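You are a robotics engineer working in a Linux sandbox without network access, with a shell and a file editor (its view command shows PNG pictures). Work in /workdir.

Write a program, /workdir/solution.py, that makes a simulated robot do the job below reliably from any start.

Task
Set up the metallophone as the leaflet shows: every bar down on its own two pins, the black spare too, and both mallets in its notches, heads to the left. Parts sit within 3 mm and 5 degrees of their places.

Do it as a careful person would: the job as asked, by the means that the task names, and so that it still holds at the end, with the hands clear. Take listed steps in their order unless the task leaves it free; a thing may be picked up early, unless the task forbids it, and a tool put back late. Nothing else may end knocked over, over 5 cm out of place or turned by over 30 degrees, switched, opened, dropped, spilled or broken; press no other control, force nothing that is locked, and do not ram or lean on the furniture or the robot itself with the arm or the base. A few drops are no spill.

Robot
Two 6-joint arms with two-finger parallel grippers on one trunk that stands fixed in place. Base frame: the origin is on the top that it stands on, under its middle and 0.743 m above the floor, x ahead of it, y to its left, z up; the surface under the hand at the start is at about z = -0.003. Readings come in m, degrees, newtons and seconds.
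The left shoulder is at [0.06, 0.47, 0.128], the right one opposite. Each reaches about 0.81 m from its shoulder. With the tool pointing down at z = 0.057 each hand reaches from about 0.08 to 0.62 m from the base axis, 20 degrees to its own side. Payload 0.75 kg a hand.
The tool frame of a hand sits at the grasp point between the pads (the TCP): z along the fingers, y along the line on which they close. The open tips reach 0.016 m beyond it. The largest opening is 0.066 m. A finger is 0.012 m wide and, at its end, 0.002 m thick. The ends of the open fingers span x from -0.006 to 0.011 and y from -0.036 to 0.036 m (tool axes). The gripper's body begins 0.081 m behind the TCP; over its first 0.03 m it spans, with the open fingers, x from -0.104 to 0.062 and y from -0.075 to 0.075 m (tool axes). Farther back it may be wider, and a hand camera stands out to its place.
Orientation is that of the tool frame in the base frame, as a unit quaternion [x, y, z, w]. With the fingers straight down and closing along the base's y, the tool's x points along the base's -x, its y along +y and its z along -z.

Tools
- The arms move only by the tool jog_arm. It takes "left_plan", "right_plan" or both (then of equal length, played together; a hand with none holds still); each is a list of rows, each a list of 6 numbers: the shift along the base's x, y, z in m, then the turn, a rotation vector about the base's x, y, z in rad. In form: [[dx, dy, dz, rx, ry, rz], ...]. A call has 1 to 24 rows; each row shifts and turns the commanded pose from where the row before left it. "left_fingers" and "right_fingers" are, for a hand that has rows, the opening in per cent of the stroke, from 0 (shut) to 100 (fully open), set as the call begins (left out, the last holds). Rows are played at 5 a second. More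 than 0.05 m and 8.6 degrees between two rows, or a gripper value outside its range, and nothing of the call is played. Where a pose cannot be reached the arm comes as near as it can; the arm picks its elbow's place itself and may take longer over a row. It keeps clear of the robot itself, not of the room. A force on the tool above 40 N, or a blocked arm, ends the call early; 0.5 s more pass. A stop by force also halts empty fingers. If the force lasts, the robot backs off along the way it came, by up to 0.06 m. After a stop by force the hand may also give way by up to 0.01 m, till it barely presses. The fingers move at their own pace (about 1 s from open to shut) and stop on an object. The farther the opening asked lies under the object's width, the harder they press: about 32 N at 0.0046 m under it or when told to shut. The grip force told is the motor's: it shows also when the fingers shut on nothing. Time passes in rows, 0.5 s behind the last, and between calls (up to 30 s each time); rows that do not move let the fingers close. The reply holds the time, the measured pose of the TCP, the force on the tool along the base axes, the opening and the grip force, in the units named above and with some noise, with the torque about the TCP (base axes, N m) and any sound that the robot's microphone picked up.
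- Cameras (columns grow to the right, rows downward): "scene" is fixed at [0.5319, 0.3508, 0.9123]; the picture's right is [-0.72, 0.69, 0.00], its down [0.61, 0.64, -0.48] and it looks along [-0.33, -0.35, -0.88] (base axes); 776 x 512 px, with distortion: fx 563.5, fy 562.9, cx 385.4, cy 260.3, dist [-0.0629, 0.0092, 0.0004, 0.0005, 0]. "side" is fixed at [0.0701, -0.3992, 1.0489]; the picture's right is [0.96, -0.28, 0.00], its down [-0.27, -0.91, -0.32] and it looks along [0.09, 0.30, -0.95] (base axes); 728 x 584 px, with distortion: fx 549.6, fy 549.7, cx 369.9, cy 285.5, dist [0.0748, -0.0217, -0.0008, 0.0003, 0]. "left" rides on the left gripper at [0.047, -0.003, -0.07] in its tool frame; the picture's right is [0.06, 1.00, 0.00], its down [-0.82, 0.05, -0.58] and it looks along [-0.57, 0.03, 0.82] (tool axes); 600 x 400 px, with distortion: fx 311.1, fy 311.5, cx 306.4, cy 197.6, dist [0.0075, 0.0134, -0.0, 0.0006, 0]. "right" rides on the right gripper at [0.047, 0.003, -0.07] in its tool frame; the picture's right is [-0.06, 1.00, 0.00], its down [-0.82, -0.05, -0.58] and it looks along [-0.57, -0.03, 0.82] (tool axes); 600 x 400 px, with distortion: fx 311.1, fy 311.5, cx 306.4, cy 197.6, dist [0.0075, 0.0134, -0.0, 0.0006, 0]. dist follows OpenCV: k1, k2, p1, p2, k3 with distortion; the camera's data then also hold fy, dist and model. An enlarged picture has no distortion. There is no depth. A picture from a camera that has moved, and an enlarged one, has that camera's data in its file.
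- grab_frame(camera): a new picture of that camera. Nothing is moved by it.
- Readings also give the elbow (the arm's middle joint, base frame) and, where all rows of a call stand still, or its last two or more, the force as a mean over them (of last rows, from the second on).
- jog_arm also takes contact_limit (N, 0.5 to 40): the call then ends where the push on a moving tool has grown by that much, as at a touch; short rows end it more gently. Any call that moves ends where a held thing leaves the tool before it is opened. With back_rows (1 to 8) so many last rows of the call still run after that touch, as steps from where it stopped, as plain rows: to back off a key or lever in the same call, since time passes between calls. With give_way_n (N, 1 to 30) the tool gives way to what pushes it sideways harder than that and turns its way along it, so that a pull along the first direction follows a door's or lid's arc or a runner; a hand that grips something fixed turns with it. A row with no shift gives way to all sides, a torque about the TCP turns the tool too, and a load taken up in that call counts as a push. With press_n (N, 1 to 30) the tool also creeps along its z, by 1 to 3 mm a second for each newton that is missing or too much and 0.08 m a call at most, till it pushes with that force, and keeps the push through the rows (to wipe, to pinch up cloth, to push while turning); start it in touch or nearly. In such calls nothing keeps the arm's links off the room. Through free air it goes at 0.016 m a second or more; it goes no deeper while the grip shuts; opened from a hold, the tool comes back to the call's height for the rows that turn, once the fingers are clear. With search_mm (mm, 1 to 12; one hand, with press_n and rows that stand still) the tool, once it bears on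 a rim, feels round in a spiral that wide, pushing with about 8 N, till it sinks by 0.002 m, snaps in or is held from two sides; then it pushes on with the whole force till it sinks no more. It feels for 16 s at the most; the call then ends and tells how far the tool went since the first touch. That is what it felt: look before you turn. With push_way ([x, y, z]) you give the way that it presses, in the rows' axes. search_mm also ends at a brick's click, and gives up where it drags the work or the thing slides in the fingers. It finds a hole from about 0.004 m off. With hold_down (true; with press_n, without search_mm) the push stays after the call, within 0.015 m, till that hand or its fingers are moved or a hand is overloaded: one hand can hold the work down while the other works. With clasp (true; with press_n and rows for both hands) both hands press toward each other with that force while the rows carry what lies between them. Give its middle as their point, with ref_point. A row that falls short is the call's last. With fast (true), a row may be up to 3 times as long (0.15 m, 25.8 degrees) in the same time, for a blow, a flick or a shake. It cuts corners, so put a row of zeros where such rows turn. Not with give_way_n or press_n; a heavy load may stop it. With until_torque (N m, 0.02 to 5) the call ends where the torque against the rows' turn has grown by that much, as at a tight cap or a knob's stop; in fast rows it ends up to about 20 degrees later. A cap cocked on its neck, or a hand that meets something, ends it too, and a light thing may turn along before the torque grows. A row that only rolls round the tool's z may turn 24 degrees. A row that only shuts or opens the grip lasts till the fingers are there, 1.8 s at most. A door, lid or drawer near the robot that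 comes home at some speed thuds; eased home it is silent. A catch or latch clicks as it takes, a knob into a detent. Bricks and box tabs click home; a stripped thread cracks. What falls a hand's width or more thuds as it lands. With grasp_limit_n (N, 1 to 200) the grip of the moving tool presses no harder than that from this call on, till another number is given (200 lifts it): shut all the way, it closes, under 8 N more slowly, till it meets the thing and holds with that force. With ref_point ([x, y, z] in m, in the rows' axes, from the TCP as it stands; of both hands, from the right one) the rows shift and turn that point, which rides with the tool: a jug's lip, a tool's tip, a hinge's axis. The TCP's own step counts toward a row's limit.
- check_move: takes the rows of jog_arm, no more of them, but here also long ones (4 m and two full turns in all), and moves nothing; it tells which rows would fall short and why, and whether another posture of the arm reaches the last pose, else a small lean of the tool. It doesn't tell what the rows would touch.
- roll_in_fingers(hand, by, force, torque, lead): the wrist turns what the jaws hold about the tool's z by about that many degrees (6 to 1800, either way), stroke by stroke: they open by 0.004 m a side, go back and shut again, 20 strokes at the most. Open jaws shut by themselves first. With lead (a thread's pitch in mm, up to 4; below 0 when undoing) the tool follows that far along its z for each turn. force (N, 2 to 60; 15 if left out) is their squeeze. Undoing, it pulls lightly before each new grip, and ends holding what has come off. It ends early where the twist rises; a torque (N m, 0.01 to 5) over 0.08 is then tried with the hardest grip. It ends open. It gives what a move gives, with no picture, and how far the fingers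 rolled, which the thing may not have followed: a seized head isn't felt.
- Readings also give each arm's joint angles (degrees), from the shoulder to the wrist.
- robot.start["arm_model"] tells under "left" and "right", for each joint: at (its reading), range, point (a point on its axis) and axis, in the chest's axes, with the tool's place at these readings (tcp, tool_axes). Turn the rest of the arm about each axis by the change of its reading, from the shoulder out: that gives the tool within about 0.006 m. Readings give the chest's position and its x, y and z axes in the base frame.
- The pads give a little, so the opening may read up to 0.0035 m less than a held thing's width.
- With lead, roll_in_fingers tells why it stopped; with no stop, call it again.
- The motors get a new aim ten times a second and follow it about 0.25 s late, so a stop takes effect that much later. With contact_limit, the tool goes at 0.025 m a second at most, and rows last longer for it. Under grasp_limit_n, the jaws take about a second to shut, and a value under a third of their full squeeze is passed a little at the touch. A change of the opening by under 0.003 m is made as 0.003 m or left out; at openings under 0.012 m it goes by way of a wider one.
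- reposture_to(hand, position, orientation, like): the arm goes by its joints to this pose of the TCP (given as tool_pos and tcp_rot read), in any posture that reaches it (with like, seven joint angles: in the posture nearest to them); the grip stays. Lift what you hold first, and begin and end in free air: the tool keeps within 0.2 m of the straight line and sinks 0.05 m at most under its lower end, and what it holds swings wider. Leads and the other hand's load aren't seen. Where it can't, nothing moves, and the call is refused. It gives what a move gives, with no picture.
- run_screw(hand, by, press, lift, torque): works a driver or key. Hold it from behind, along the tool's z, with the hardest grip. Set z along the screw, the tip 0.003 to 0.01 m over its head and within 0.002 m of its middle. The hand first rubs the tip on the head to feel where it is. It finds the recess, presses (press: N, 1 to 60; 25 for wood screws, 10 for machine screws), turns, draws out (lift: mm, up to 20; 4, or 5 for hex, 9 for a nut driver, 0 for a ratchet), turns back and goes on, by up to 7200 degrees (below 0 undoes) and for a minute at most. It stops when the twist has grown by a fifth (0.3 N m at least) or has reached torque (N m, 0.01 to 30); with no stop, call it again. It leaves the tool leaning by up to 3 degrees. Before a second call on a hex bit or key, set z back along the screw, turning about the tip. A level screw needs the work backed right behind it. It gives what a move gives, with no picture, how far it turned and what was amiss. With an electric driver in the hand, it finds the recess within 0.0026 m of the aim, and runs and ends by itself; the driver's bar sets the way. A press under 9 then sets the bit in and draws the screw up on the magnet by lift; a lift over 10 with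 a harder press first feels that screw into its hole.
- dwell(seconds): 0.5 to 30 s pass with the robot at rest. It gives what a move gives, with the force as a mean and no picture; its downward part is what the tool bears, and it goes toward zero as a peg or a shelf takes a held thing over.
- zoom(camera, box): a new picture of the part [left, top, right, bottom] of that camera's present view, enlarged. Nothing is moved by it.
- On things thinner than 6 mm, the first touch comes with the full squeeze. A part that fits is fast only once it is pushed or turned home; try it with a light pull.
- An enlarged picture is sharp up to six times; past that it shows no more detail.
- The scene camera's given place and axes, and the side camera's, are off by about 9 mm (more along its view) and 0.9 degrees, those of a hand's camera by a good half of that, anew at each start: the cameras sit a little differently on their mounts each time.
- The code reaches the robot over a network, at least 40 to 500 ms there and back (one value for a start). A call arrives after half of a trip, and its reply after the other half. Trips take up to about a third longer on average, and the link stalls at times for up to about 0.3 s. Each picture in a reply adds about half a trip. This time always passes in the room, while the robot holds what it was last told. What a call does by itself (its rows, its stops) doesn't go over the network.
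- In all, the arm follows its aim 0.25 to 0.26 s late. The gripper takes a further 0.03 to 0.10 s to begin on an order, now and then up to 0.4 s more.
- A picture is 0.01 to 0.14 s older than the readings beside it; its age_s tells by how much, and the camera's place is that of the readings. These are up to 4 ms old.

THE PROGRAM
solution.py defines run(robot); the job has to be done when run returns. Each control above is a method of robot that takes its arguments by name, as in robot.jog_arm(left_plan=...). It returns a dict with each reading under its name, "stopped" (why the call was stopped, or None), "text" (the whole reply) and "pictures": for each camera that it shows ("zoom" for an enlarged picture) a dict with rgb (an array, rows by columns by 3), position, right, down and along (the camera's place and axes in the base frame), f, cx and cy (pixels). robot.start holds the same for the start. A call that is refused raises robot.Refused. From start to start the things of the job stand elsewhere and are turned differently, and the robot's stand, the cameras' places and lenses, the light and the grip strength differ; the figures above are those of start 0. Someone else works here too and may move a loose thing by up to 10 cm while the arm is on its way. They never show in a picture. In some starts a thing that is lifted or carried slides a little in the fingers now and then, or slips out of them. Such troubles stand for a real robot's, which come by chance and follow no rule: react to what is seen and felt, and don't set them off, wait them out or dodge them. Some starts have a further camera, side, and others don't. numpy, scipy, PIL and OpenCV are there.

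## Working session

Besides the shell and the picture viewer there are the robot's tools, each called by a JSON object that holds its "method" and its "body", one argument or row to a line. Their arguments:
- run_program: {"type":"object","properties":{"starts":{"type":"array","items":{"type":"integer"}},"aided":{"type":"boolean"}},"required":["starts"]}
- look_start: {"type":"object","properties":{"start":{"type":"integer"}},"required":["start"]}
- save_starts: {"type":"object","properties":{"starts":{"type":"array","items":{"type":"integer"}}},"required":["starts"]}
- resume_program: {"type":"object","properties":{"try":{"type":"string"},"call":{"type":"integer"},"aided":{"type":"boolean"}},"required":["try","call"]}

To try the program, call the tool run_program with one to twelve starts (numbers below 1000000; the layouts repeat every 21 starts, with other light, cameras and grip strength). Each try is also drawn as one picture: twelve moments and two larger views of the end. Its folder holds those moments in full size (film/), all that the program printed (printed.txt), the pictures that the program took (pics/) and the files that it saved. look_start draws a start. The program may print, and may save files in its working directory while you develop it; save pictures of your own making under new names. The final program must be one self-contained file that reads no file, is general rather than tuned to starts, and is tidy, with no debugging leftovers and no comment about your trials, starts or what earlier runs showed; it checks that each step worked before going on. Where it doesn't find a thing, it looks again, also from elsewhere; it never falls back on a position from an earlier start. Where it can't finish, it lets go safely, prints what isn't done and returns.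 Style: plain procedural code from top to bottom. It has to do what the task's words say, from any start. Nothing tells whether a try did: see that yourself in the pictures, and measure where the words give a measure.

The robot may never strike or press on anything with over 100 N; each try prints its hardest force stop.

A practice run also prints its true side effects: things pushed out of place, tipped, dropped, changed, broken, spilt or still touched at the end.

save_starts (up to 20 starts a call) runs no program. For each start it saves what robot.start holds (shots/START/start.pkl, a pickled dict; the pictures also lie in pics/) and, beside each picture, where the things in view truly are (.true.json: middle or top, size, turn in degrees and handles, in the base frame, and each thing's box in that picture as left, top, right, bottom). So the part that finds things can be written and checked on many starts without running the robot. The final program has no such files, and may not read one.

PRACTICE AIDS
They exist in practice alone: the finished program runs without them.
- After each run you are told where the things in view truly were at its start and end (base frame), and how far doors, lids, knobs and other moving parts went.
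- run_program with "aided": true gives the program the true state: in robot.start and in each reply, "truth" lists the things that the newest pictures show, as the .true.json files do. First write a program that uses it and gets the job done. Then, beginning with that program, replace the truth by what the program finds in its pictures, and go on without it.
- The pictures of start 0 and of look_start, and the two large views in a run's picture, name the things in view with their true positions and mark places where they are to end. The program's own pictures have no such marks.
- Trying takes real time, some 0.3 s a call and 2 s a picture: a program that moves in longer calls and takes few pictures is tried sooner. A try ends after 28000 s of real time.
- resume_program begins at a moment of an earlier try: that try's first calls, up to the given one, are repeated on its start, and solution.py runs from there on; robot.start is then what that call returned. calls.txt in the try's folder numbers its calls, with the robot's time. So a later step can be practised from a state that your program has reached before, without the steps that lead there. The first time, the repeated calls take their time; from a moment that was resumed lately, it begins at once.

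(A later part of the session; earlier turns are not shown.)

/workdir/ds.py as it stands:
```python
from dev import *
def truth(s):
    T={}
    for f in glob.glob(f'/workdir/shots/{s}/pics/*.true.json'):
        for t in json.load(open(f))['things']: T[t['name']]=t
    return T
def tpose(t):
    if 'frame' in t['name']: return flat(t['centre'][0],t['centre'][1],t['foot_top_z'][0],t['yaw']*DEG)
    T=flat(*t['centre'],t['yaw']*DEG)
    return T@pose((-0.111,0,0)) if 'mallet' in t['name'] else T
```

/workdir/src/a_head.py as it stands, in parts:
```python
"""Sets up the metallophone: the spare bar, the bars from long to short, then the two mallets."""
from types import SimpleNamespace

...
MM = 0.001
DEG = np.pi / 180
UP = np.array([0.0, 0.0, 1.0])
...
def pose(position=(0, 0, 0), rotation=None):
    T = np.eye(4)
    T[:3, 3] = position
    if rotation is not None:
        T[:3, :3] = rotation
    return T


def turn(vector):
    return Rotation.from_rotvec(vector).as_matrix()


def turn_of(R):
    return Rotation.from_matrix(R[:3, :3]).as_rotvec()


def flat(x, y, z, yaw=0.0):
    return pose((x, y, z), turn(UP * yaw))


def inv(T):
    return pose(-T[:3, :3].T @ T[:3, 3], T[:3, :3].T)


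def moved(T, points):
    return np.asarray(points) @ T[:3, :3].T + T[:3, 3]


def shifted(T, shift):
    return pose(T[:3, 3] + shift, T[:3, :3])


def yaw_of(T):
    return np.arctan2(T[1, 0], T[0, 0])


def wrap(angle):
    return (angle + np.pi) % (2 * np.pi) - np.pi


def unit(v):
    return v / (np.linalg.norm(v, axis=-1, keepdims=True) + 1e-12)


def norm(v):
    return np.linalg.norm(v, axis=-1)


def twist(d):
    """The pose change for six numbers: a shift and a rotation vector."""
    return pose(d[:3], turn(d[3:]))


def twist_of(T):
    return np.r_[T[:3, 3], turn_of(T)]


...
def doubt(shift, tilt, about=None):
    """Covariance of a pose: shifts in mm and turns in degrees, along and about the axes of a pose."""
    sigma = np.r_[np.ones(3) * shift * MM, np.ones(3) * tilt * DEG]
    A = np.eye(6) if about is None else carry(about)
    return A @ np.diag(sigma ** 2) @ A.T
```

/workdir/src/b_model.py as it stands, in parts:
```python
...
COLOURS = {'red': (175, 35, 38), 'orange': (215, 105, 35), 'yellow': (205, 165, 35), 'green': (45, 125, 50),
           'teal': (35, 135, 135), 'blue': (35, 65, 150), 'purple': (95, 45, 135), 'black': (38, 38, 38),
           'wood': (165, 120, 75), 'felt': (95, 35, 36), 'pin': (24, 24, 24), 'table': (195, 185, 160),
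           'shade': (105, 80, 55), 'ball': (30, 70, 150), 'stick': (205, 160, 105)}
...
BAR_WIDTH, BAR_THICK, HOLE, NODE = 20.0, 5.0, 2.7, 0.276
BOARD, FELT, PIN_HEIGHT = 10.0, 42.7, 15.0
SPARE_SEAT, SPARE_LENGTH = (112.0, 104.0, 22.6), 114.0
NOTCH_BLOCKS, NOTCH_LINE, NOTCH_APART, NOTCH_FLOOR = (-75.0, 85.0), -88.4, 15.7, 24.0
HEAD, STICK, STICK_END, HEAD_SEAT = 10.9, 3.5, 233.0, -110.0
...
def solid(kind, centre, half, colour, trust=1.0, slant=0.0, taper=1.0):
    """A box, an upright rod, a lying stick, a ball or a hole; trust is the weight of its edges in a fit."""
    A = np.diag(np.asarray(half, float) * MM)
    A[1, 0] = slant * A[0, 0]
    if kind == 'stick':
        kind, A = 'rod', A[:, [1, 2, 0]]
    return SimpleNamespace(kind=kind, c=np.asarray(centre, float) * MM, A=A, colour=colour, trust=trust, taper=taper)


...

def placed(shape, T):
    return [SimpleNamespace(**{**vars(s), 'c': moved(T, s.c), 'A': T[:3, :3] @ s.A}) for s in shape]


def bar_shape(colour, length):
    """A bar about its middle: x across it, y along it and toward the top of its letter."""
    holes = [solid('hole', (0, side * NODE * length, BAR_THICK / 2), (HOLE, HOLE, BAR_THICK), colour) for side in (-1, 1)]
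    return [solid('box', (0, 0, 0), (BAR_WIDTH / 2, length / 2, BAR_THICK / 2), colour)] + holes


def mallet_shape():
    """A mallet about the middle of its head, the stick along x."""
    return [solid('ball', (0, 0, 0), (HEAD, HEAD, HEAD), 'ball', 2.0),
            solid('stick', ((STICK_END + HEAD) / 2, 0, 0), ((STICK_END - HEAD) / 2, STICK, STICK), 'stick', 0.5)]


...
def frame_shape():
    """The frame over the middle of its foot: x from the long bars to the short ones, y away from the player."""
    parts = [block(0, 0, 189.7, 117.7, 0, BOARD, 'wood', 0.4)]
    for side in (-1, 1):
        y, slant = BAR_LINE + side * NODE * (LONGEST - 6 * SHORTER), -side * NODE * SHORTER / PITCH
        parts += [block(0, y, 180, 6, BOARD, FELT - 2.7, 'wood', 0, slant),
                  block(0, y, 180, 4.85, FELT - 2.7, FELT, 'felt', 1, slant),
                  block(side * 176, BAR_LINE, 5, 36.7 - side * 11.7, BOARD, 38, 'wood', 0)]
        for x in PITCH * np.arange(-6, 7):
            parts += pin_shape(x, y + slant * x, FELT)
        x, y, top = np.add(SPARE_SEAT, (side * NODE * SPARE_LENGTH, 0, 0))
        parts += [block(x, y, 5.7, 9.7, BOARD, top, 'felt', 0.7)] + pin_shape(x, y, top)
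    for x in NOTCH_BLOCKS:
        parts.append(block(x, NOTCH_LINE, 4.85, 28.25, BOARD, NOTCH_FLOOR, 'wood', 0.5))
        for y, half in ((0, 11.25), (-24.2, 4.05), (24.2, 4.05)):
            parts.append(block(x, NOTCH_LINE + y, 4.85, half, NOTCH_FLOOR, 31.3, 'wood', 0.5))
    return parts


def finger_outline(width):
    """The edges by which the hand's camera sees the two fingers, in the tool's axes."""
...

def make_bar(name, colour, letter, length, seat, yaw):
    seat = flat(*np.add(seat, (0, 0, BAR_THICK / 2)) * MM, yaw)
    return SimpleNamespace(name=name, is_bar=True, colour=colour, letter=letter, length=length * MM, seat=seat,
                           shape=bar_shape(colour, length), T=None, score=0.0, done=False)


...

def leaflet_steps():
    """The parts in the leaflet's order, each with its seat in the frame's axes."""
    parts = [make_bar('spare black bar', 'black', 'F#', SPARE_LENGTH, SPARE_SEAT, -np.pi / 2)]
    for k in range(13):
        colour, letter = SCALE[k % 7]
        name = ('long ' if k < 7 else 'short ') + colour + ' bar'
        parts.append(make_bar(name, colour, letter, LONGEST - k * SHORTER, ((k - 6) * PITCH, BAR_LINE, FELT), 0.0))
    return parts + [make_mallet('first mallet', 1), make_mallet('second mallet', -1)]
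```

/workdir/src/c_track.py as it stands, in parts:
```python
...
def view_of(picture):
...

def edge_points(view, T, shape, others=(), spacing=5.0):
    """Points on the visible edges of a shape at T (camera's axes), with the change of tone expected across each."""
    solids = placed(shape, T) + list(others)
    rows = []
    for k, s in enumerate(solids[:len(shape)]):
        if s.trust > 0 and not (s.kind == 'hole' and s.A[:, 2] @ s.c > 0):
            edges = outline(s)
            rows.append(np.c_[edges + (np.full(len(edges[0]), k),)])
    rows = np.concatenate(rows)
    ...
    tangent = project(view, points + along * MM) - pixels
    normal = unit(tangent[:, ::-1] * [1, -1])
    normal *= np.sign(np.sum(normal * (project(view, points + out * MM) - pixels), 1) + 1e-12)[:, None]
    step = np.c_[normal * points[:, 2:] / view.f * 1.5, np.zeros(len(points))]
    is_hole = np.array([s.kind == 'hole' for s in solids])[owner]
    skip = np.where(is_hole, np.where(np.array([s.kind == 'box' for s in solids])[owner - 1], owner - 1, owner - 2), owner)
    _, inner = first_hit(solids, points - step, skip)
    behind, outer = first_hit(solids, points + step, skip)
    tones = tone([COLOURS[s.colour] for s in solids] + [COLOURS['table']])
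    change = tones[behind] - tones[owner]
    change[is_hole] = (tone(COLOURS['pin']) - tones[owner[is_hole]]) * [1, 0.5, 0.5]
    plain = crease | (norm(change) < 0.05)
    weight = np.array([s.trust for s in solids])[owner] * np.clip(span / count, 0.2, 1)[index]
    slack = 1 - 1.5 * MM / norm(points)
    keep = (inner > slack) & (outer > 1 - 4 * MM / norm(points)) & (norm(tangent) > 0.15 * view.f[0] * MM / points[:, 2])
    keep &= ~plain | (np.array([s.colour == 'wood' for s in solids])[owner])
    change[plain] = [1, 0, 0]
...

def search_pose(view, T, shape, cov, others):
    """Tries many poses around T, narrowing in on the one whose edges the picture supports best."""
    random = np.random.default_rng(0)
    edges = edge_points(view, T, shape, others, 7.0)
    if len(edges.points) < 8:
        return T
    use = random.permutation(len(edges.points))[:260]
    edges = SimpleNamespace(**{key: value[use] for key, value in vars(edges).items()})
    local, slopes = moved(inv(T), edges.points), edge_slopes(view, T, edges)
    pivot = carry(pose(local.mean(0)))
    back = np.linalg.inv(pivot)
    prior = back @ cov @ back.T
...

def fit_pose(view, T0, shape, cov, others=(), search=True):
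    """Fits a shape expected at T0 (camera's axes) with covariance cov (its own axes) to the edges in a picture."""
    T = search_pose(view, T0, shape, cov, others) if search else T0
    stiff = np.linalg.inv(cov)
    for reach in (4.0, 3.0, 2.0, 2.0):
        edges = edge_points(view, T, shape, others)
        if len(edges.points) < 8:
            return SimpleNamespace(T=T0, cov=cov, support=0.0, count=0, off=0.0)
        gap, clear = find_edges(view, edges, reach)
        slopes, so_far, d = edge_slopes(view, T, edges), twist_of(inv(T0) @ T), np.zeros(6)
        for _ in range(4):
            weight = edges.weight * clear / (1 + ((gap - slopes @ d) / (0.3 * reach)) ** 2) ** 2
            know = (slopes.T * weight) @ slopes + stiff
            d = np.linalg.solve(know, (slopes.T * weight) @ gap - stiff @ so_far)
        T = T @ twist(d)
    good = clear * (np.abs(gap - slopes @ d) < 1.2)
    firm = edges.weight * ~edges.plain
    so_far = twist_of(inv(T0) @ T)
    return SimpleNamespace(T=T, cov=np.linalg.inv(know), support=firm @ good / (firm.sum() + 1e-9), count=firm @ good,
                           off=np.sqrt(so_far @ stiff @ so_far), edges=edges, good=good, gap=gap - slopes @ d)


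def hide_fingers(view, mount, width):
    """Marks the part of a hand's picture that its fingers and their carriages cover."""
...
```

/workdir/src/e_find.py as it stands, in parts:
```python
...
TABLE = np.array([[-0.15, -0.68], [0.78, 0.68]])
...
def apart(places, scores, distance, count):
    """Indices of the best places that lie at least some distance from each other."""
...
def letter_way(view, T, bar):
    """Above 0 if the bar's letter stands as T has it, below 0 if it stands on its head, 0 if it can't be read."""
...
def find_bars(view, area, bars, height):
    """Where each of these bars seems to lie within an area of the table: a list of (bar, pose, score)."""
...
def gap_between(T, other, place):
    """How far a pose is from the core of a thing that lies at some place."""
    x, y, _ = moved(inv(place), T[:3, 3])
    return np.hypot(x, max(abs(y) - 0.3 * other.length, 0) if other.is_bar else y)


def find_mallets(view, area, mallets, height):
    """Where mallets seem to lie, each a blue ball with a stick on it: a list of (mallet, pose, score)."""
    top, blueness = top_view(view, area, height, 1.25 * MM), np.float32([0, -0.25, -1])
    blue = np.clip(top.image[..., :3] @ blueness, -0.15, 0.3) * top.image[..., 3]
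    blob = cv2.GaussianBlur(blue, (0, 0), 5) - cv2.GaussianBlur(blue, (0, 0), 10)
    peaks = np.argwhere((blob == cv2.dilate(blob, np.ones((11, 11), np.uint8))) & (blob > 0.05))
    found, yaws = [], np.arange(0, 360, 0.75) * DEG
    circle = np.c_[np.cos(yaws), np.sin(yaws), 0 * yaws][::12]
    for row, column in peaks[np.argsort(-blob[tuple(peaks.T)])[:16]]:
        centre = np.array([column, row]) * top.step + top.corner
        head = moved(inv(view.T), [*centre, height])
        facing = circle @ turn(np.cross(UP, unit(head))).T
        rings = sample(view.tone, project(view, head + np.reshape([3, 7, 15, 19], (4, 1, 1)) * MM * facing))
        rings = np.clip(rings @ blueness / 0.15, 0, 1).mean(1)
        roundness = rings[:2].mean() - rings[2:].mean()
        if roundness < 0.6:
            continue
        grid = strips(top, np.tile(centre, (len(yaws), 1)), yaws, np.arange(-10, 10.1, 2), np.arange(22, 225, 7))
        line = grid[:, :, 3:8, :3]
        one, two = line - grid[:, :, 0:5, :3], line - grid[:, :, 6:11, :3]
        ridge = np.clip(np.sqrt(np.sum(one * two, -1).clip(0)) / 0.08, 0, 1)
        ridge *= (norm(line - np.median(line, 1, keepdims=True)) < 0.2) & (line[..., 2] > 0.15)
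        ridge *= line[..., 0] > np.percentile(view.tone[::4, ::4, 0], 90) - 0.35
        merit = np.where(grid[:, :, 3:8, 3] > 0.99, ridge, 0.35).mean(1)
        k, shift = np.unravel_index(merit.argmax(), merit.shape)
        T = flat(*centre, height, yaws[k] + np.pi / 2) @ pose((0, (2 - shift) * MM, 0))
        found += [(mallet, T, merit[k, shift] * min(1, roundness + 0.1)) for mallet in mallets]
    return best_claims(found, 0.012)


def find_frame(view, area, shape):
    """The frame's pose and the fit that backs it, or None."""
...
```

```bash
cd /workdir && cp -r src old/src_v1 && python3 - <<'E'
import re
p='src/b_model.py'; s=open(p).read()
s=s.replace('''def placed(shape, T):
    return [SimpleNamespace(**{**vars(s), 'c': moved(T, s.c), 'A': T[:3, :3] @ s.A}) for s in shape]
''','''def placed(shape, T, trust=1.0):
    return [SimpleNamespace(**{**vars(s), 'c': moved(T, s.c), 'A': T[:3, :3] @ s.A, 'trust': s.trust * trust}) for s in shape]


def distance_to(shape, points):
    """How far points are from the nearest solid of a shape; below 0 inside one."""
    best = np.full(points.shape[:-1], 1.0)
    for s in shape:
        if s.kind != 'hole':
            B = np.linalg.inv(s.A)
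            beyond = (np.abs((points - s.c) @ B.T) - 1) / norm(B)
            best = np.minimum(best, norm(beyond.clip(0)) + beyond.max(-1).clip(None, 0))
    return best
''')
s=s.replace("kind, A = 'rod', A[:, [1, 2, 0]]","kind, A = 'rod', A[:, [2, 0, 1]]")
s=s.replace('the stick along x."""','the stick along y."""')
s=s.replace("solid('stick', ((STICK_END + HEAD) / 2, 0, 0), ((STICK_END - HEAD) / 2, STICK, STICK), 'stick', 0.5)","solid('stick', (0, (STICK_END + HEAD) / 2, 0), (STICK, (STICK_END - HEAD) / 2, STICK), 'stick', 0.5)")
i=s.index('def make_bar'); j=s.index('def leaflet_steps')
s=s[:i]+'''def on_axis(*places):
    return np.array([(0, y, 0) for y in places]) * MM


def make_part(name, seat, **facts):
    """A part lies along its y. Its keys are the points that must meet the seat, which takes it from the height entry."""
    return SimpleNamespace(name=name, seat=seat, T=None, score=0.0, rest=None, ruled_out=[], missed=[], **facts)


def make_bar(name, colour, letter, length, seat, yaw):
    return make_part(name, flat(*np.add(seat, (0, 0, BAR_THICK / 2)) * MM, yaw), is_bar=True, colour=colour, letter=letter,
                     length=length * MM, width=BAR_WIDTH * MM, thick=BAR_THICK * MM, shape=bar_shape(colour, length),
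                     ends=on_axis(-length / 2, length / 2), keys=on_axis(-NODE * length, NODE * length), entry=PIN_HEIGHT * MM)


def make_mallet(name, side):
    seat = flat(*np.array((HEAD_SEAT, NOTCH_LINE + side * NOTCH_APART, NOTCH_FLOOR + STICK)) * MM, -np.pi / 2)
    return make_part(name, seat, is_bar=False, width=2 * STICK * MM, thick=2 * STICK * MM, shape=mallet_shape(),
                     ends=on_axis(-HEAD, STICK_END), keys=on_axis(*np.subtract(NOTCH_BLOCKS, HEAD_SEAT)),
                     entry=(NOTCH_TOP - NOTCH_FLOOR) * MM)


'''+s[j:]
s=s.replace("NOTCH_BLOCKS, NOTCH_LINE, NOTCH_APART, NOTCH_FLOOR = (-75.0, 85.0), -88.4, 15.7, 24.0","NOTCH_BLOCKS, NOTCH_LINE, NOTCH_APART, NOTCH_FLOOR, NOTCH_TOP = (-75.0, 85.0), -88.4, 15.7, 24.0, 31.3").replace("NOTCH_FLOOR, 31.3, 'wood'","NOTCH_FLOOR, NOTCH_TOP, 'wood'")
open(p,'w').write(s)
p='src/e_find.py'; s=open(p).read()
s=s.replace("T = flat(*centre, height, yaws[k] + np.pi / 2) @ pose((0, (2 - shift) * MM, 0))","T = flat(*centre, height, yaws[k]) @ pose(((shift - 2) * MM, 0, 0))")
s=s.replace("if other.is_bar else y)","if other.is_bar else y)")
open(p,'w').write(s)
p='src/c_track.py'; s=open(p).read()
s=s.replace("def edge_points(view, T, shape, others=(), spacing=5.0):","def edge_points(view, T, shape, others, ground, spacing=5.0):")
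s=s.replace("[COLOURS['table']])","[COLOURS[ground]])")
s=s.replace("def search_pose(view, T, shape, cov, others):","def search_pose(view, T, shape, cov, others, ground):")
s=s.replace("edge_points(view, T, shape, others, 7.0)","edge_points(view, T, shape, others, ground, 7.0)")
s=s.replace("def fit_pose(view, T0, shape, cov, others=(), search=True):","def fit_pose(view, T0, shape, cov, others=(), ground='table', search=True):")
s=s.replace("search_pose(view, T0, shape, cov, others) if","search_pose(view, T0, shape, cov, others, ground) if")
s=s.replace("edges = edge_points(view, T, shape, others)\n","edges = edge_points(view, T, shape, others, ground)\n")
open(p,'w').write(s)
E
cat > src/d_arm.py <<'E'


# ---------------------------------------------------------------- the arms

STROKE, WRIST, REACH, TIP = 0.066, 0.2, 0.594, np.array([0.0025, 0.0, 0.016])
PLAY = np.array([0.6, 1.1, 0.15, 0.05, 0.05, 0.25]) * DEG
DOWN = np.diag([-1.0, 1.0, -1.0])
TRAVEL, MIDDLE = 0.088, 0.3


class Setback(Exception):
    """A step didn't work out; the job goes on from what is then seen."""


def make_arm(robot, name):
    """offset is what the true joint angles have more than the read ones; side is where each joint is in its play."""
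    model, start = robot.start['arm_model'][name], robot.start
    live = [k for k, (low, high) in enumerate(model['range']) if high > low]
    chest = pose(start['chest position'], np.array(start['chest axes']).T)
    home = pose(model['tcp'], Rotation.from_matrix(np.array(model['tool_axes']).T).as_matrix())
    arm = SimpleNamespace(robot=robot, name=name, live=live, zero=np.radians(model['at'])[live], home=chest @ home,
                          limits=np.radians(model['range'])[live], points=moved(chest, model['point'])[live],
                          axes=unit(np.array(model['axis'])[live] @ chest[:3, :3].T), offset=np.zeros(6),
                          side=np.zeros(6), held=None, grip=None, parked=False)
    note_readings(arm, start)
    arm.mount = arm.told_mount = inv(tool_pose(arm)) @ view_of(start['pictures'][name]).T
    return arm


def note_readings(arm, reply):
    read = pose(reply[arm.name + '_tool_pos'], Rotation.from_quat(reply[arm.name + '_tcp_rot']).as_matrix())
    arm.joints = solve_joints(arm, read, np.radians(reply[arm.name + '_joint angles'])[arm.live])
    arm.width = reply[arm.name + '_gripper_width']


def tool_at(arm, joints):
    """The tool's pose at these joint angles, and how it shifts and turns with each of them."""
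    T, axes, points = np.eye(4), [], []
    for axis, point, angle in zip(arm.axes, arm.points, joints - arm.zero):
        axes.append(T[:3, :3] @ axis)
        points.append(moved(T, point))
        R = cv2.Rodrigues(axis * angle)[0]
        T = T @ pose(point - R @ point, R)
    T = T @ arm.home
    return T, np.r_[np.cross(axes, T[:3, 3] - points).T, np.transpose(axes)]


def tool_pose(arm):
    return tool_at(arm, arm.joints + arm.offset)[0]


def step_between(A, B):
    """The shift and the turn, both in the base's axes, that lead from one pose to another."""
    return np.r_[B[:3, 3] - A[:3, 3], turn_of(B @ inv(A))]


def solve_joints(arm, T, joints):
    """The joint angles near the given ones that bring the tool nearest to T."""
    for _ in range(30):
        here, J = tool_at(arm, joints)
        miss = step_between(here, T)
        if norm(miss) < 1e-5:
            break
        change = np.linalg.solve(J.T @ J + 1e-5 * np.eye(6), J.T @ miss)
        joints = joints + change / max(1, np.abs(change).max() / 0.4)
    return joints


def stretch(arm, T):
    """The distance from the shoulder to the wrist, for one tool pose or an array of them."""
    return norm(T[..., :3, 3] - WRIST * T[..., :3, 2] - arm.points[1])


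def within_limits(arm, joints, margin):
    return np.all((joints > arm.limits[:, 0] + margin) & (joints < arm.limits[:, 1] - margin))


def joints_for(arm, T, margin=2 * DEG):
    """The joint readings that put the tool at T with the elbow up, or None."""
    if not 0.18 < stretch(arm, T) < REACH + 5 * MM:
        return None
    x, y, _ = moved(T, (0, 0, -WRIST)) - arm.points[1]
    joints = np.r_[np.arctan2(y, x) * arm.axes[0, 2], np.radians([15, 75, 0, 90, 0])]
    joints[5] = yaw_of(inv(tool_at(arm, joints)[0]) @ T) * (arm.axes[5] @ arm.home[:3, 2])
    joints = wrap(solve_joints(arm, T, joints) - arm.offset)
    return joints if within_limits(arm, joints, margin) else None


def jog(arm, rows, opening=None):
    order = {arm.name + '_plan': [[float(v) for v in row] for row in rows]}
    if opening is not None:
        order[arm.name + '_fingers'] = float(np.clip(100 * opening / STROKE, 0, 100))
    reply = arm.robot.jog_arm(**order)
    note_readings(arm, reply)
    arm.parked = False
    if reply['stopped']:
        arm.side = np.zeros(6)
        raise Setback('the %s arm was stopped: %s' % (arm.name, reply['stopped']))


def drive(arm, goal, pace, settle, opening=None, bow=0.0):
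    """Brings the joint readings to a goal along a line, bowed along x; joints that reverse first take up their play."""
    start, change = arm.joints, goal - arm.joints
    here = tool_at(arm, start)[0]
    lever = norm((here[:3, 3] - arm.points[1])[:2])
    play = PLAY * [lever, lever, 1, 1, 1, 1]
    side = np.where(np.abs(change) > 0.04 * DEG, np.sign(change), arm.side)
    slack = play * (side - arm.side)
    first, last = tool_at(arm, start + slack)[0], tool_at(arm, goal + slack)[0]

    def rows_along(shares):
        poses = [pose((1 - u) * first[:3, 3] + u * last[:3, 3] + (4 * u * (1 - u) * bow, 0, 0),
                      tool_at(arm, start + slack + u * change)[0][:3, :3]) for u in shares]
        return np.array([step_between(a, b) for a, b in zip(poses, poses[1:])])

    steps = rows_along(np.linspace(0, 1, 11))
    count = max(2, 10 * norm(steps[:, :3]).max() / pace, 10 * norm(steps[:, 3:]).max() / (5 * DEG))
    legs = int(np.ceil(count / 17))
    t = np.linspace(0, 1, int(np.ceil(count / legs)) + 1)
    for leg in range(legs):
        rows = list(rows_along((leg + t * t * (3 - 2 * t)) / legs))
        rows = [step_between(here, first)] * (leg == 0) + rows + [np.zeros(6)] * settle * (leg == legs - 1)
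        jog(arm, rows, opening if leg == 0 else None)
    gone = arm.joints - start
    lag = np.clip(side + (change - gone) / play, -1, 1)
    arm.side = np.where(np.abs(gone) > 1.5 * DEG, np.sign(np.linalg.solve(tool_at(arm, goal)[1], steps[-1])), lag)


def go(arm, T, pace=0.012, gain=1.0, settle=4, opening=None):
    """A short straight move of the tool."""
    goal = solve_joints(arm, T, arm.joints + arm.offset) - arm.offset
    if stretch(arm, T) > REACH + 8 * MM or not within_limits(arm, goal, 0):
        raise Setback('the %s arm is at the end of its reach' % arm.name)
    drive(arm, arm.joints + gain * (goal - arm.joints), pace, settle, opening)


def lowest_point(arm, T):
    points = [TIP] if arm.held is None else [TIP, *moved(arm.grip, arm.held.ends)]
    return moved(T, points)[:, 2].min()


def lifted(arm, T, height=TRAVEL):
    """A tool pose raised till the hand and its load are at a height, and drawn in as far as the reach needs."""
    T = shifted(T, UP * max(height - lowest_point(arm, T), 0))
    inward = unit((arm.points[1] - moved(T, (0, 0, -WRIST))) * [1, 1, 0])
    while stretch(arm, T) > REACH + 4 * MM and T[2, 3] < arm.points[1, 2] + 0.3:
        T = shifted(T, inward * 2 * MM)
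    return T


def rise(arm, height=TRAVEL, settle=0):
    here = tool_pose(arm)
    if lowest_point(arm, here) < height - 0.012:
        go(arm, lifted(arm, here, height), 0.015, settle=settle)


def travel(arm, T, opening=None, settle=4):
    """Takes the tool over the things to T; a long way bows toward the table's middle, clear of what stands around it."""
    goal = joints_for(arm, T)
    if goal is None:
        raise Setback('the %s arm does not reach there' % arm.name)
    rise(arm)
    a, b = tool_pose(arm)[:3, 3], T[:3, 3]
    bow = (MIDDLE - (a[0] + b[0]) / 2) * np.clip((abs(a[1] - b[1]) - 0.1) / 0.3, 0, 0.6)
    drive(arm, goal, 0.028, settle, opening, bow)


def upright(arm, azimuth, radius, height):
    """The tool pointing down at a distance from the shoulder, its camera looking outward; azimuth counts inward."""
    way = -np.sign(arm.points[1, 1]) * azimuth
    x, y, _ = arm.points[1] + radius * np.array([np.cos(way), np.sin(way), 0])
    return pose((x, y, height), turn(UP * way) @ DOWN)


def park(arm):
    if not arm.parked:
        travel(arm, upright(arm, 0, 0.25, 0.22), None if arm.held else STROKE, 0)
        arm.parked = True


def look(arm):
    """A picture from the hand, placed where the camera is believed to be."""
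    view = view_of(arm.robot.grab_frame(camera=arm.name)['pictures'][arm.name])
    arm.joints = solve_joints(arm, view.T @ inv(arm.told_mount), arm.joints)
    view.T = tool_pose(arm) @ arm.mount
    hide_fingers(view, arm.mount, arm.width)
    return view
E
cat > src/f_sight.py <<'E'


# ---------------------------------------------------------------- keeping track of where the things are

SURE = 0.7
VANTAGES = [(-5, 0.22), (40, 0.22), (80, 0.22), (0, 0.42), (35, 0.42), (62, 0.42)]


def around(T, reach):
    return np.array([T[:2, 3] - reach, T[:2, 3] + reach])


def scenery(job, but=None):
    """The frame with the parts that sit on it, in the frame's axes."""
    seated = [part for part in job.parts if part.rest is not None and part is not but]
    return job.frame_shape + [s for part in seated for s in placed(part.shape, part.rest, 0.1)]


def over_frame(job, T, margin):
    return np.all(np.abs(moved(inv(job.frame), T[:3, 3])[:2]) < np.add((0.19, 0.118), margin))


def take_turn(job, arm):
    for other in job.arms:
        if other is not arm:
            park(other)


def fixed_views(job):
    for camera in job.cameras:
        yield view_of(job.robot.grab_frame(camera=camera)['pictures'][camera])


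def all_views(job, near=None):
    """Pictures of the table, one by one: from the fixed cameras, then from the hands, nearest to a pose first."""
    for arm in job.arms:
        if arm.held is None:
            park(arm)
    yield from fixed_views(job)
    posts = [(arm, upright(arm, azimuth * DEG, radius, 0.25)) for arm in job.arms for azimuth, radius in VANTAGES]
    if near is not None:
        posts.sort(key=lambda post: norm(moved(post[1], (-0.09, 0, 0.25)) - near[:3, 3]))
    for arm, T in posts:
        take_turn(job, arm)
        travel(arm, T, None if arm.held else STROKE)
        yield look(arm)


def locate_frame(job):
    for view in all_views(job, flat(MIDDLE, 0, 0)):
        fit = find_frame(view, TABLE, job.frame_shape)
        if fit is not None:
            T = view.T @ fit.T
            job.frame = flat(*T[:2, 3], 0, yaw_of(T))
            return
    raise Setback('the frame is not to be seen')


def sight_frame(job, arm, view, shift, tilt):
    """Fits the frame in a hand's picture and corrects the arm's offsets by it; tells whether the frame was there."""
    load = [] if arm.held is None else placed(arm.held.shape, inv(arm.mount) @ arm.grip)
    cov = doubt(shift, tilt, inv(job.frame) @ tool_pose(arm))
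    fit = fit_pose(view, inv(view.T) @ job.frame, scenery(job), cov, load)
    if fit.support < 0.5 or fit.count < 20 or fit.off > 6:
        return False
    view.T = job.frame @ inv(fit.T)
    arm.offset = solve_joints(arm, view.T @ inv(arm.mount), arm.joints + arm.offset) - arm.joints
    return True


def calibrate(job, arm):
    """Finds how the camera sits on the hand, by the fingers, and how the arm's readings err, by the frame."""
    take_turn(job, arm)
    x, y, _ = (job.frame[:3, 3] - arm.points[1]) * [1, -np.sign(arm.points[1, 1]), 1]
    fits, seen = [], 0
    for swing, short, height in ((0, 0.12, 0.2), (-8, 0.1, 0.17), (6, 0.08, 0.15), (0, 0.06, 0.13)):
        radius = min(np.hypot(x, y) - short, 0.53)
        travel(arm, upright(arm, min(np.arctan2(y, x) + swing * DEG, 72 * DEG), radius, height), STROKE)
        view = look(arm)
        view.hidden[:] = 0
        cov = doubt(np.array([4, 3.5, 6]), 0.4, arm.told_mount)
        fits.append(fit_pose(view, inv(arm.told_mount), finger_outline(arm.width), cov))
        best = max(fit.support for fit in fits)
        errors = [twist_of(inv(fit.T @ arm.told_mount)) for fit in fits if fit.support > 0.8 * best]
        arm.mount = twist(np.median(errors, 0)) @ arm.told_mount
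        view.T = tool_pose(arm) @ arm.mount
        hide_fingers(view, arm.mount, arm.width)
        seen += sight_frame(job, arm, view, *((4, 1.2) if seen else (9, 3)))
    if seen < 2:
        raise Setback('the %s hand does not see the frame where it should be' % arm.name)


def spot(job, view, area, part, height):
    """Runs the finder for all parts of one kind; a list of (part, pose, score) for those that are still loose."""
    if part.is_bar:
        found = find_bars(view, area, [other for other in job.parts if other.is_bar], height + part.thick / 2)
        found = [(bar, T @ flat(0, 0, 0, np.pi * (letter_way(view, T, bar) < 0)), score) for bar, T, score in found]
    else:
        found = [(part, T, score) for _, T, score in find_mallets(view, area, job.parts[-2:], height)]
        taken = [job.frame @ other.rest for other in job.parts[-2:] if other.rest is not None]
        found = [entry for entry in found if all(norm(entry[1][:2, 3] - T[:2, 3]) > 0.018 for T in taken)]
    return [entry for entry in found if entry[0].rest is None]


def note_places(job, view, part, heights):
    for height in heights:
        for thing, T, score in spot(job, view, TABLE, part, height):
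            if score > thing.score and all(norm(T[:2, 3] - place) > 0.015 for place in thing.ruled_out):
                thing.T, thing.score = T, score


def search(job, part):
    """Looks for a part from one place after another till it is fairly sure where that lies."""
    near, part.score = part.T, 0.0
    for view in all_views(job, near):
        note_places(job, view, part, (0.018,) if near is None else (0.003, 0.018, 0.034, 0.052))
        if part.score >= SURE:
            return
    if part.score < 0.5 or part.T[0, 3] > job.frame[0, 3] + 0.25:
        part.score, part.ruled_out = 0.0, []
        raise Setback('the %s is not to be seen' % part.name)
    part.score = SURE


def fit_part(job, view, part, T, shift, tilt):
    """Fits a part expected at T to a hand's picture; shift and tilt tell how far off that may be, in its own axes."""
    others = placed(scenery(job, part), inv(view.T) @ job.frame) if over_frame(job, T, 0.1) else []
    cov = doubt(np.array(shift), np.array(tilt) * [1, 1 if part.is_bar else 0.01, 1], pose(part.keys.mean(0) * 0.6))
    fit = fit_pose(view, inv(view.T) @ T, part.shape, cov, others, 'wood' if part.is_bar else 'shade')
    fit.T = view.T @ fit.T
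    fit.found = fit.support > 0.55 and fit.count > 12 and fit.off < 6
    return fit


def level(T):
    """A part's pose rolled about its length till its cross axis is level."""
    across = unit(np.cross(T[:3, 1], UP))
    return pose(T[:3, 3], np.array([across, T[:3, 1], np.cross(across, T[:3, 1])]).T)


def sight_part(job, view, part):
    """Finds a loose part near where it is believed to be in a hand's picture, and its neighbours too."""
    fits = []
    for height in (part.T[2, 3], 0.003, 0.018, 0.034, 0.052):
        found = spot(job, view, around(part.T, 0.19), part, height)
        mine = sorted((norm(T[:2, 3] - part.T[:2, 3]), k) for k, (thing, T, _) in enumerate(found) if thing is part)
        fits += [fit_part(job, view, part, found[k][1], (2, 3, 6), (8, 3, 1.5)) for _, k in mine[:1]]
        if any(fit.found for fit in fits):
            break
    else:
        fits.append(fit_part(job, view, part, part.T, (7, 8, 8), (10, 5, 6)))
    fit = max(fits, key=lambda fit: (fit.found, fit.support))
    if not fit.found:
        return False
    part.T, part.score = level(fit.T), 1.0
    for thing, T, score in found:
        if thing is not part and score > 0.5 and gap_between(T, part, part.T) < 0.07:
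            fit = fit_part(job, view, thing, T, (2, 3, 6), (10, 3, 1.5))
            if fit.found:
                thing.T, thing.score = level(fit.T), max(thing.score, score)
    return True


def read_letter(view, part):
    if part.is_bar and letter_way(view, part.T, part) < -0.3:
        part.T = part.T @ flat(0, 0, 0, np.pi)


def sight_load(job, arm, view, scale):
    """Measures how the held part sits in the fingers."""
    tool = view.T @ inv(arm.mount)
    for wide in (scale, 4):
        fit = fit_part(job, view, arm.held, tool @ arm.grip, (0.7, 2.5 * wide, 1.2 * wide), (3 * wide, 2 * scale, 0.7))
        if fit.found:
            arm.grip = inv(tool) @ fit.T
            return
    raise Setback('the %s is not seen in the fingers' % arm.held.name)


def misfit(part, T, goal):
    """How far a part's keys are from their places at a goal: the larger sideways miss, and their two heights."""
    miss = moved(T, part.keys) - moved(goal, part.keys)
    return norm(miss[:, :2]).max(), miss[:, 2]
E
cat > src/g_plan.py <<'E'


# ---------------------------------------------------------------- choosing the arm, the grip and the way

DEPTH, SLIM = 2 * MM, 5 * MM


def grips_for(part):
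    """Tool poses in a part's axes, with the way that the camera faces along it and where along it the tips are."""
    places = np.arange(-18, 19, 6) if part.is_bar else np.arange(60, 171, 22)
    rolls = (0, -8, 8, -16, 16) if part.is_bar else (0, -12, 12, -24, 24)
    grips = []
    for way, place, pitch, roll in product((1, -1), places * MM, (0, -10, 10, -20, 20, -30, 30), rolls):
        R = turn((0, roll * DEG, 0)) @ turn((pitch * DEG, 0, 0)) @ turn(UP * -way * np.pi / 2) @ DOWN
        deep = part.thick / 2 + DEPTH + part.is_bar * part.width / 2 * np.sin(abs(roll) * DEG)
        grips.append((pose((0, place, 0), R) @ pose(UP * deep - TIP), way, place, roll))
    return [np.array(column) for column in zip(*grips)]


def room_for_fingers(tools, opening, width, shape):
    """For each tool pose, how near the fingers come to a shape as they go down and shut."""
    inside = [(x, y, 0) for x in (-5, 5) for y in np.linspace(width / 2, opening / 2, 3) / MM]
    outside = [(x * (5 + 0.27 * up) - 0.1 * up, opening / 2 / MM + 1.7 + 0.37 * up, -up) for x in (-1, 0, 1)
               for up in (0, 7, 15, 25, 40)]
    points = np.array([(x, side * y, z) for x, y, z in inside + outside for side in (-1, 1)]) * MM + TIP
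    points = np.einsum('nij,pj->npi', tools[:, :3, :3], points) + tools[:, None, :3, 3]
    middle = points.reshape(-1, 3).mean(0)
    near = [s for s in shape if distance_to([s], middle) < norm(points - middle).max() + 0.01]
    return distance_to(near, points).min(1)


def obstacles(job, part):
    """The solids that the fingers have to keep clear of, but for the flat tops that parts lie on."""
    loose = [other for other in job.parts if other is not part and other.rest is None and other.score >= 0.5]
    return placed(scenery(job, part)[1:], job.frame) + [s for other in loose for s in placed(other.shape, other.T)]


def stance_costs(job, part, T, grips, openings, use):
    """For a part at T: what each grip costs with each arm (inf if that can't do it), and the best opening for it."""
    tools = T @ grips
    high = tools + pose(UP * max(TRAVEL - T[2, 3], 0.04)) - np.eye(4)
    reach = np.array([np.maximum(stretch(arm, tools), stretch(arm, high) - 6 * MM) for arm in job.arms])
    lean = np.arccos(np.clip(-tools[:, 2, 2], -1, 1))
    costs = np.where((reach < REACH - 3 * MM) & use, ((reach - 0.555).clip(0) / 0.035) ** 2 + (lean / (22 * DEG)) ** 2, np.inf)
    open_to, live = np.full(len(grips), openings[0]), np.isfinite(costs).any(0)
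    if live.any():
        shape = obstacles(job, part)
        rooms = np.array([np.minimum(room_for_fingers(tools[live], opening, part.width, shape), (opening - part.width) / 2)
                          for opening in openings]).clip(None, 8 * MM)
        open_to[live] = np.array(openings)[rooms.argmax(0)]
        costs[:, live] += ((SLIM - rooms.max(0)).clip(0) / (3 * MM)) ** 2
    return costs, open_to


def best_move(job, part, start, goals, seating):
    """The cheapest way to carry a part from a pose to one of some goals with one grip, or None."""
    grips, ways, places, rolls = part.grips
    if part.is_bar:
        hole = part.keys[1, 1] - ways * places + TIP[0]
        liking = ((hole - 0.02) / 0.016) ** 2 + places * start[2, 1] / (1.5 * MM) + (rolls / 8) ** 2
    else:
        liking = ((places - 0.07) / 0.07) ** 2 + 2 * (ways < 0)
    liking = liking + sum(2 * (np.abs(places - place) < 7 * MM) for place in part.missed)
    use = (rolls == 0) | (not (seating and part.is_bar))
    taking, openings = stance_costs(job, part, start, grips, part.width + np.array([20, 13, 8, 5]) * MM, use)
    use = np.isfinite(taking).any(0)
    costs = np.array([taking + liking + stance_costs(job, part, goal, grips, [part.width + SLIM], use)[0] for goal in goals])
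    for k, arm in enumerate(job.arms):
        facing = (start @ grips)[:, :3, 0] @ tool_pose(arm)[:3, 0]
        costs[:, k] += 0.6 if arm.parked else 0.25 * (1 - facing)
    for g, a, k in zip(*np.unravel_index(np.argsort(costs, None)[:150], costs.shape)):
        arm = job.arms[a]
        if np.isfinite(costs[g, a, k]) and all(joints_for(arm, T @ grips[k], 9 * DEG) is not None for T in (start, goals[g])):
            return SimpleNamespace(cost=costs[g, a, k], arm=arm, grip=grips[k], way=ways[k], place=places[k],
                                   opening=openings[k], goal=goals[g], seating=seating)
    return None


def seats_of(job, part):
    rolls = (0,) if part.is_bar else (0, -12, 12, -24, 24, -36, 36)
    return [job.frame @ part.seat @ pose(rotation=turn((0, roll * DEG, 0))) for roll in rolls]


def lay_bys(job, part):
    """Free places on the frame's board where a part can be laid down, the roomiest first."""
    x, y, yaw = (v.ravel() for v in np.meshgrid(np.arange(-150, 151, 10) * MM, np.arange(-100, -39, 6) * MM,
                                                np.arange(0, 180, 10) * DEG))
    half = norm(part.ends[1] - part.ends[0]) / 2
    local = [(a, b) for a in (-0.01, 0.01) for b in np.linspace(-half, half, 15)]
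    across, along = np.array(local + [(a, b) for a in (-0.024, 0.024) for b in (-0.02, 0, 0.02)]).T
    cos, sin = np.cos(yaw)[:, None], np.sin(yaw)[:, None]
    points = np.stack(np.broadcast_arrays(x[:, None] + cos * across - sin * along, y[:, None] + sin * across + cos * along, 0.025), -1)
    low = [s for s in scenery(job, part)[1:] if s.colour != 'pin']
    room = np.minimum(distance_to(low, points).min(1), (y + 0.118 - 0.02 * np.abs(np.cos(yaw))) / 2).clip(None, 0.02)
    best = [k for k in apart(np.c_[x, y, 0.06 * yaw], room - 0.02 * np.abs(x), 0.035, 9) if room[k] > 5 * MM]
    height = BOARD * MM + (part.thick / 2 if part.is_bar else HEAD * MM * 0.7)
    return [job.frame @ flat(x[k], y[k], height, yaw[k] + flip) @ pose(-part.ends.mean(0)) for k in best for flip in (0, np.pi)]


def plan_move(job, part):
    """Straight to the seat if one grip does that well, else by way of a place where it can be taken anew."""
    seats = seats_of(job, part)
    options = [best_move(job, part, part.T, seats, True)]
    if options[0] is None or options[0].cost > 9:
        for place in lay_bys(job, part):
            first = best_move(job, part, part.T, [place], False)
            second = first and best_move(job, part, place, seats, True)
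            if second:
                first.cost += second.cost + 3
                options.append(first)
    options = [move for move in options if move]
    if not options:
        raise Setback('the %s is out of reach' % part.name)
    return min(options, key=lambda move: move.cost)
E
cat > src/h_job.py <<'E'


# ---------------------------------------------------------------- taking and setting down

def hover_over(job, part, move):
    """Brings the open hand over a part so that its camera sees it, and takes a picture."""
    arm = move.arm
    take_turn(job, arm)
    ahead = 0.012 if part.is_bar else max(move.place - 0.012, 0) * (move.way < 0)
    for share in (1, 0.5, 0):
        T = lifted(arm, part.T @ pose((0, share * ahead * move.way, 0)) @ move.grip, max(TRAVEL, part.T[2, 3] + 0.045))
        if joints_for(arm, T) is not None:
            break
    travel(arm, T, STROKE)
    view = look(arm)
    if over_frame(job, part.T, 0.02):
        sight_frame(job, arm, view, 3, 0.8)
    return view


def note_seat(job, part, T):
    """Counts a part as done if this pose has it down in its seat."""
    aside, heights = misfit(part, T, job.frame @ part.seat)
    seated = aside < (2.6 if part.is_bar else 2.0) * MM and np.abs(heights).max() < 3.5 * MM
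    part.T, part.rest = level(T), None
    if seated:
        rest = inv(job.frame) @ T
        part.rest = flat(*rest[:2, 3], part.seat[2, 3], yaw_of(rest))


def inspect(job, part, move):
    """Looks at a part from above and brings what is known of it up to date."""
    view = hover_over(job, part, move)
    if misfit(part, part.T, job.frame @ part.seat)[0] < 6 * MM:
        fit = fit_part(job, view, part, job.frame @ part.seat, (1, 1.5, 2.5), (2.5, 1.5, 1))
        if fit.found:
            return note_seat(job, part, fit.T)
    part.rest = None
    if not sight_part(job, view, part):
        part.ruled_out.append(part.T[:2, 3])
        part.score = 0.0
        raise Setback('the %s is not where it was seen' % part.name)
    read_letter(view, part)
    note_seat(job, part, part.T)


def take(job, part, move):
    arm = move.arm
    above = UP * (part.thick + DEPTH + 0.012)
    if norm(step_between(tool_pose(arm), part.T @ move.grip) * [1, 1, 0, 0.1, 0.1, 0.1]) > 0.035:
        travel(arm, lifted(arm, part.T @ move.grip, max(TRAVEL, part.T[2, 3] + 0.045)))
    for _ in range(5):
        go(arm, shifted(part.T @ move.grip, above), opening=move.opening)
        fit = fit_part(job, look(arm), part, part.T, (2, 2, 2.5), (2, 2, 1))
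        if not fit.found:
            raise Setback('the %s is not seen under the hand' % part.name)
        part.T = level(fit.T)
        miss = twist_of(inv(shifted(part.T @ move.grip, above)) @ tool_pose(arm))
        if abs(miss[1]) < max((move.opening - part.width) / 4, 1.2 * MM) and norm(miss[:3]) < 7 * MM:
            break
    for _ in range(3):
        go(arm, part.T @ move.grip, 0.005, settle=3)
        if moved(inv(part.T @ move.grip), tool_pose(arm)[:3, 3])[2] > -1.2 * MM:
            break
    jog(arm, np.zeros((3, 6)), 0.0)
    if not part.width - 4.5 * MM < arm.width < part.width + 2.5 * MM:
        part.missed.append(move.place)
        jog(arm, np.zeros((2, 6)), max(move.opening, arm.width + SLIM))
        raise Setback('the fingers did not get hold of the %s' % part.name)
    grip = inv(tool_pose(arm)) @ part.T
    along = unit(grip[:3, 1] * [1, 0, 1])
    at = moved(grip, (0, move.place, 0)) * [1, 0, 1]
    R = turn(np.cross(grip[:3, 1], along)) @ grip[:3, :3]
    arm.held, arm.grip = part, pose(at - along * move.place, R)
    go(arm, shifted(tool_pose(arm), UP * 0.022), 0.006, settle=0)
    rise(arm)


def bring(arm, T, **manner):
    """A short move that takes the held part to a pose."""
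    go(arm, T @ inv(arm.grip), **manner)


def check_hold(arm):
    if not arm.held.width - 4.5 * MM < arm.width < arm.held.width + 2.5 * MM:
        raise Setback('the %s has left the fingers' % arm.held.name)


def watch(job, arm, scale):
    """Where the held part is, seen together with the frame."""
    check_hold(arm)
    view = look(arm)
    sight_load(job, arm, view, scale)
    if not sight_frame(job, arm, view, 3 * scale, 0.8 * scale):
        job.frame_in_doubt = True
        raise Setback('the frame is not where it was')
    return tool_pose(arm) @ arm.grip


def carry_over(job, arm, goal):
    """Carries the held part to above a goal; a mallet is turned high over the table's middle, where its stick has room."""
    T = lifted(arm, goal @ inv(arm.grip))
    if not arm.held.is_bar and abs(wrap(yaw_of(T) - yaw_of(tool_pose(arm)))) > 35 * DEG:
        for stance in (tool_pose(arm), T):
            travel(arm, lifted(arm, pose((MIDDLE, stance[1, 3], 0), stance[:3, :3]), 0.15), settle=0)
    travel(arm, T)
    watch(job, arm, 1)


def let_go(arm, opening):
    part = arm.held
    part.T, arm.held = level(tool_pose(arm) @ arm.grip), None
    jog(arm, np.zeros((3, 6)), opening)
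    go(arm, shifted(tool_pose(arm), UP * 0.02), 0.005, settle=0)
    rise(arm)


def line_up(job, arm, goal):
    """Steers the held part till its keys are right above their seats."""
    part, gain = arm.held, 1.0
    for attempt in range(12):
        bring(arm, shifted(goal, UP * (part.entry + 5 * MM)), gain=gain)
        aside, heights = misfit(part, watch(job, arm, 0.4 if attempt else 0.7), goal)
        if aside < (0.9 + 0.08 * attempt) * MM and np.ptp(heights) < 3 * MM and heights.max() < part.entry + 10 * MM:
            return
        gain = 0.8
    raise Setback('the %s does not come to rest over its seat' % part.name)


def seat_load(job, arm, goal):
    part = arm.held
    for _ in range(4):
        line_up(job, arm, goal)
        for _ in range(2):
            bring(arm, shifted(goal, UP * (part.entry - 6.5 * MM)), pace=0.003)
            aside, heights = misfit(part, watch(job, arm, 0.6), goal)
            if aside < 2.5 * MM and heights.max() < part.entry - 3.5 * MM:
                go(arm, shifted(tool_pose(arm), -UP * (heights.mean() + 0.5 * MM)), 0.003, settle=2)
                check_hold(arm)
                return let_go(arm, part.width + SLIM)
            if aside > 1.8 * MM:
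                break
        go(arm, shifted(tool_pose(arm), UP * (part.entry + 6 * MM - heights.min())), 0.005)
        watch(job, arm, 1)
    raise Setback('the %s does not go into its seat' % part.name)


def lay_down(job, arm, goal):
    part = arm.held
    bring(arm, shifted(goal, UP * 0.03))
    watch(job, arm, 0.7)
    for _ in range(3):
        bring(arm, goal, pace=0.005, settle=3)
        if lowest_point(arm, tool_pose(arm)) < (BOARD + 1.5) * MM or not part.is_bar:
            break
    check_hold(arm)
    let_go(arm, part.width + 0.012)


def empty_hand(job, arm):
    """Lays down what a hand still holds, on a free part of the board, so that it can be taken anew."""
    part = arm.held
    rise(arm)
    for goal in lay_bys(job, part):
        if all(joints_for(arm, T, 6 * DEG) is not None for T in (goal @ inv(arm.grip), lifted(arm, goal @ inv(arm.grip)))):
            carry_over(job, arm, goal)
            return lay_down(job, arm, goal)
    raise Setback('there is no room to lay the %s down' % part.name)


def note_losses(job):
    for arm in job.arms:
        if arm.held is not None and arm.width < arm.held.width - 4.5 * MM:
            arm.held.T, arm.held.score, arm.held.ruled_out = level(tool_pose(arm) @ arm.grip), 0.0, []
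            arm.held = None


# ---------------------------------------------------------------- the job

def advance(job, part):
    """One go at a part: find it, look at it, take it to its seat or to a place on the way, and look at it there."""
    if job.frame_in_doubt:
        locate_frame(job)
        for arm in job.arms:
            if arm.held is None:
                calibrate(job, arm)
        job.frame_in_doubt = False
    for arm in job.arms:
        if arm.held is not None:
            empty_hand(job, arm)
    if part.score < SURE:
        search(job, part)
    first = plan_move(job, part)
    inspect(job, part, first)
    if part.rest is not None:
        return
    move = plan_move(job, part)
    if move.arm is not first.arm:
        return
    take(job, part, move)
    carry_over(job, move.arm, move.goal)
    if move.seating:
        seat_load(job, move.arm, move.goal)
        inspect(job, part, move)
    else:
        lay_down(job, move.arm, move.goal)


def set_up(job, part):
    for _ in range(10):
        if part.rest is not None:
            return
        try:
            advance(job, part)
        except (Setback, job.robot.Refused) as trouble:
            print('Trying again:', trouble)
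            note_losses(job)


def run(robot):
    cameras = [camera for camera in ('side', 'scene') if camera in robot.start['pictures']]
    job = SimpleNamespace(robot=robot, arms=[make_arm(robot, 'left'), make_arm(robot, 'right')], cameras=cameras,
                          parts=leaflet_steps(), frame=None, frame_shape=frame_shape(), frame_in_doubt=True)
    for part in job.parts:
        part.grips = grips_for(part)
    for camera in cameras:
        note_places(job, view_of(robot.start['pictures'][camera]), job.parts[0], (0.014,))
    for part in job.parts:
        set_up(job, part)
    for arm in job.arms:
        park(arm)
    missing = [part.name for part in job.parts if part.rest is None]
    print('Not done: ' + ', '.join(missing) if missing else 'The metallophone is set up.')
E
sed -i 's/^from types import SimpleNamespace/from itertools import product\nfrom types import SimpleNamespace/' src/a_head.py
cat > t18.py <<'E'
from ds import *
import time
def mk(s):
    st=pickle.load(open(f'shots/{s}/start.pkl','rb')); rb=SimpleNamespace(start=st)
    job=SimpleNamespace(robot=rb,arms=[make_arm(rb,'left'),make_arm(rb,'right')],parts=leaflet_steps(),frame_shape=frame_shape())
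    T=truth(s); z=T['metallophone frame']['foot_top_z'][0]
    job.frame=shifted(tpose(T['metallophone frame']),-UP*z)
    for p in job.parts:
        p.grips=grips_for(p); p.score=1
        if p.is_bar:
            if p.name in T: p.T=shifted(tpose(T[p.name]),-UP*z)
            else: print('missing',p.name); p.score=0
        else: p.T=shifted(tpose(T['ball mallet']),-UP*z)@flat(0,0,0,-np.pi/2)@pose((0.034*(p.name[0]=='s'),0,0))
    for a in job.arms: a.parked=True
    return job
if __name__=='__main__':
  for s in range(int(sys.argv[1]),int(sys.argv[2])):
    job=mk(s); out=[]; t0=time.time()
    for p in job.parts:
        if p.score==0: continue
        txt=''
        for k in range(3):
            try: m=plan_move(job,p)
            except Setback as e: txt+='FAIL'; break
            ln=lambda T: round(np.degrees(np.arccos(min(1,-(T@m.grip)[2,2]))))
            txt+='%s%.0f/%d,%d%s'%(m.arm.name[0].upper(),m.cost,ln(p.T),ln(m.goal),'' if m.seating else '>')
            p.T=m.goal
            if m.seating: break
        p.rest=p.seat; out.append(txt)
    print(s,'%.0fs'%(time.time()-t0),' '.join(out),flush=True)
E
python3 t18.py 0 3
```

```text
0 21s L6/0,0>R2/0,0 L2/0,0 R5/10,10 L3/0,0 R3/0,0 L4/10,10 R3/0,0 L7/30,30 R3/0,0 L8/0,0>R3/0,0 R3/0,0 R3/0,0 L8/10,10>R3/0,0 R3/0,0 R2/12,0 R1/0,0
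1 21s L1/0,0 L7/0,0>R3/0,0 R4/0,0 L8/0,0>R4/0,0 R3/0,0 L4/0,0 R3/0,0 L3/0,0 R3/0,0 L3/0,0 R4/10,10 R5/10,10 L3/0,0 R8/0,0>L3/0,0 R2/12,0 R2/12,0
2 15s L3/20,20 L2/0,0 R8/0,0>L4/0,0 L3/0,0 R8/30,30 L3/0,0 R4/10,10 L3/0,0 R3/0,0 L3/0,0 R3/0,0 R3/0,0 L7/0,0>R3/0,0 R3/0,0 L2/0,12 L2/0,12
```

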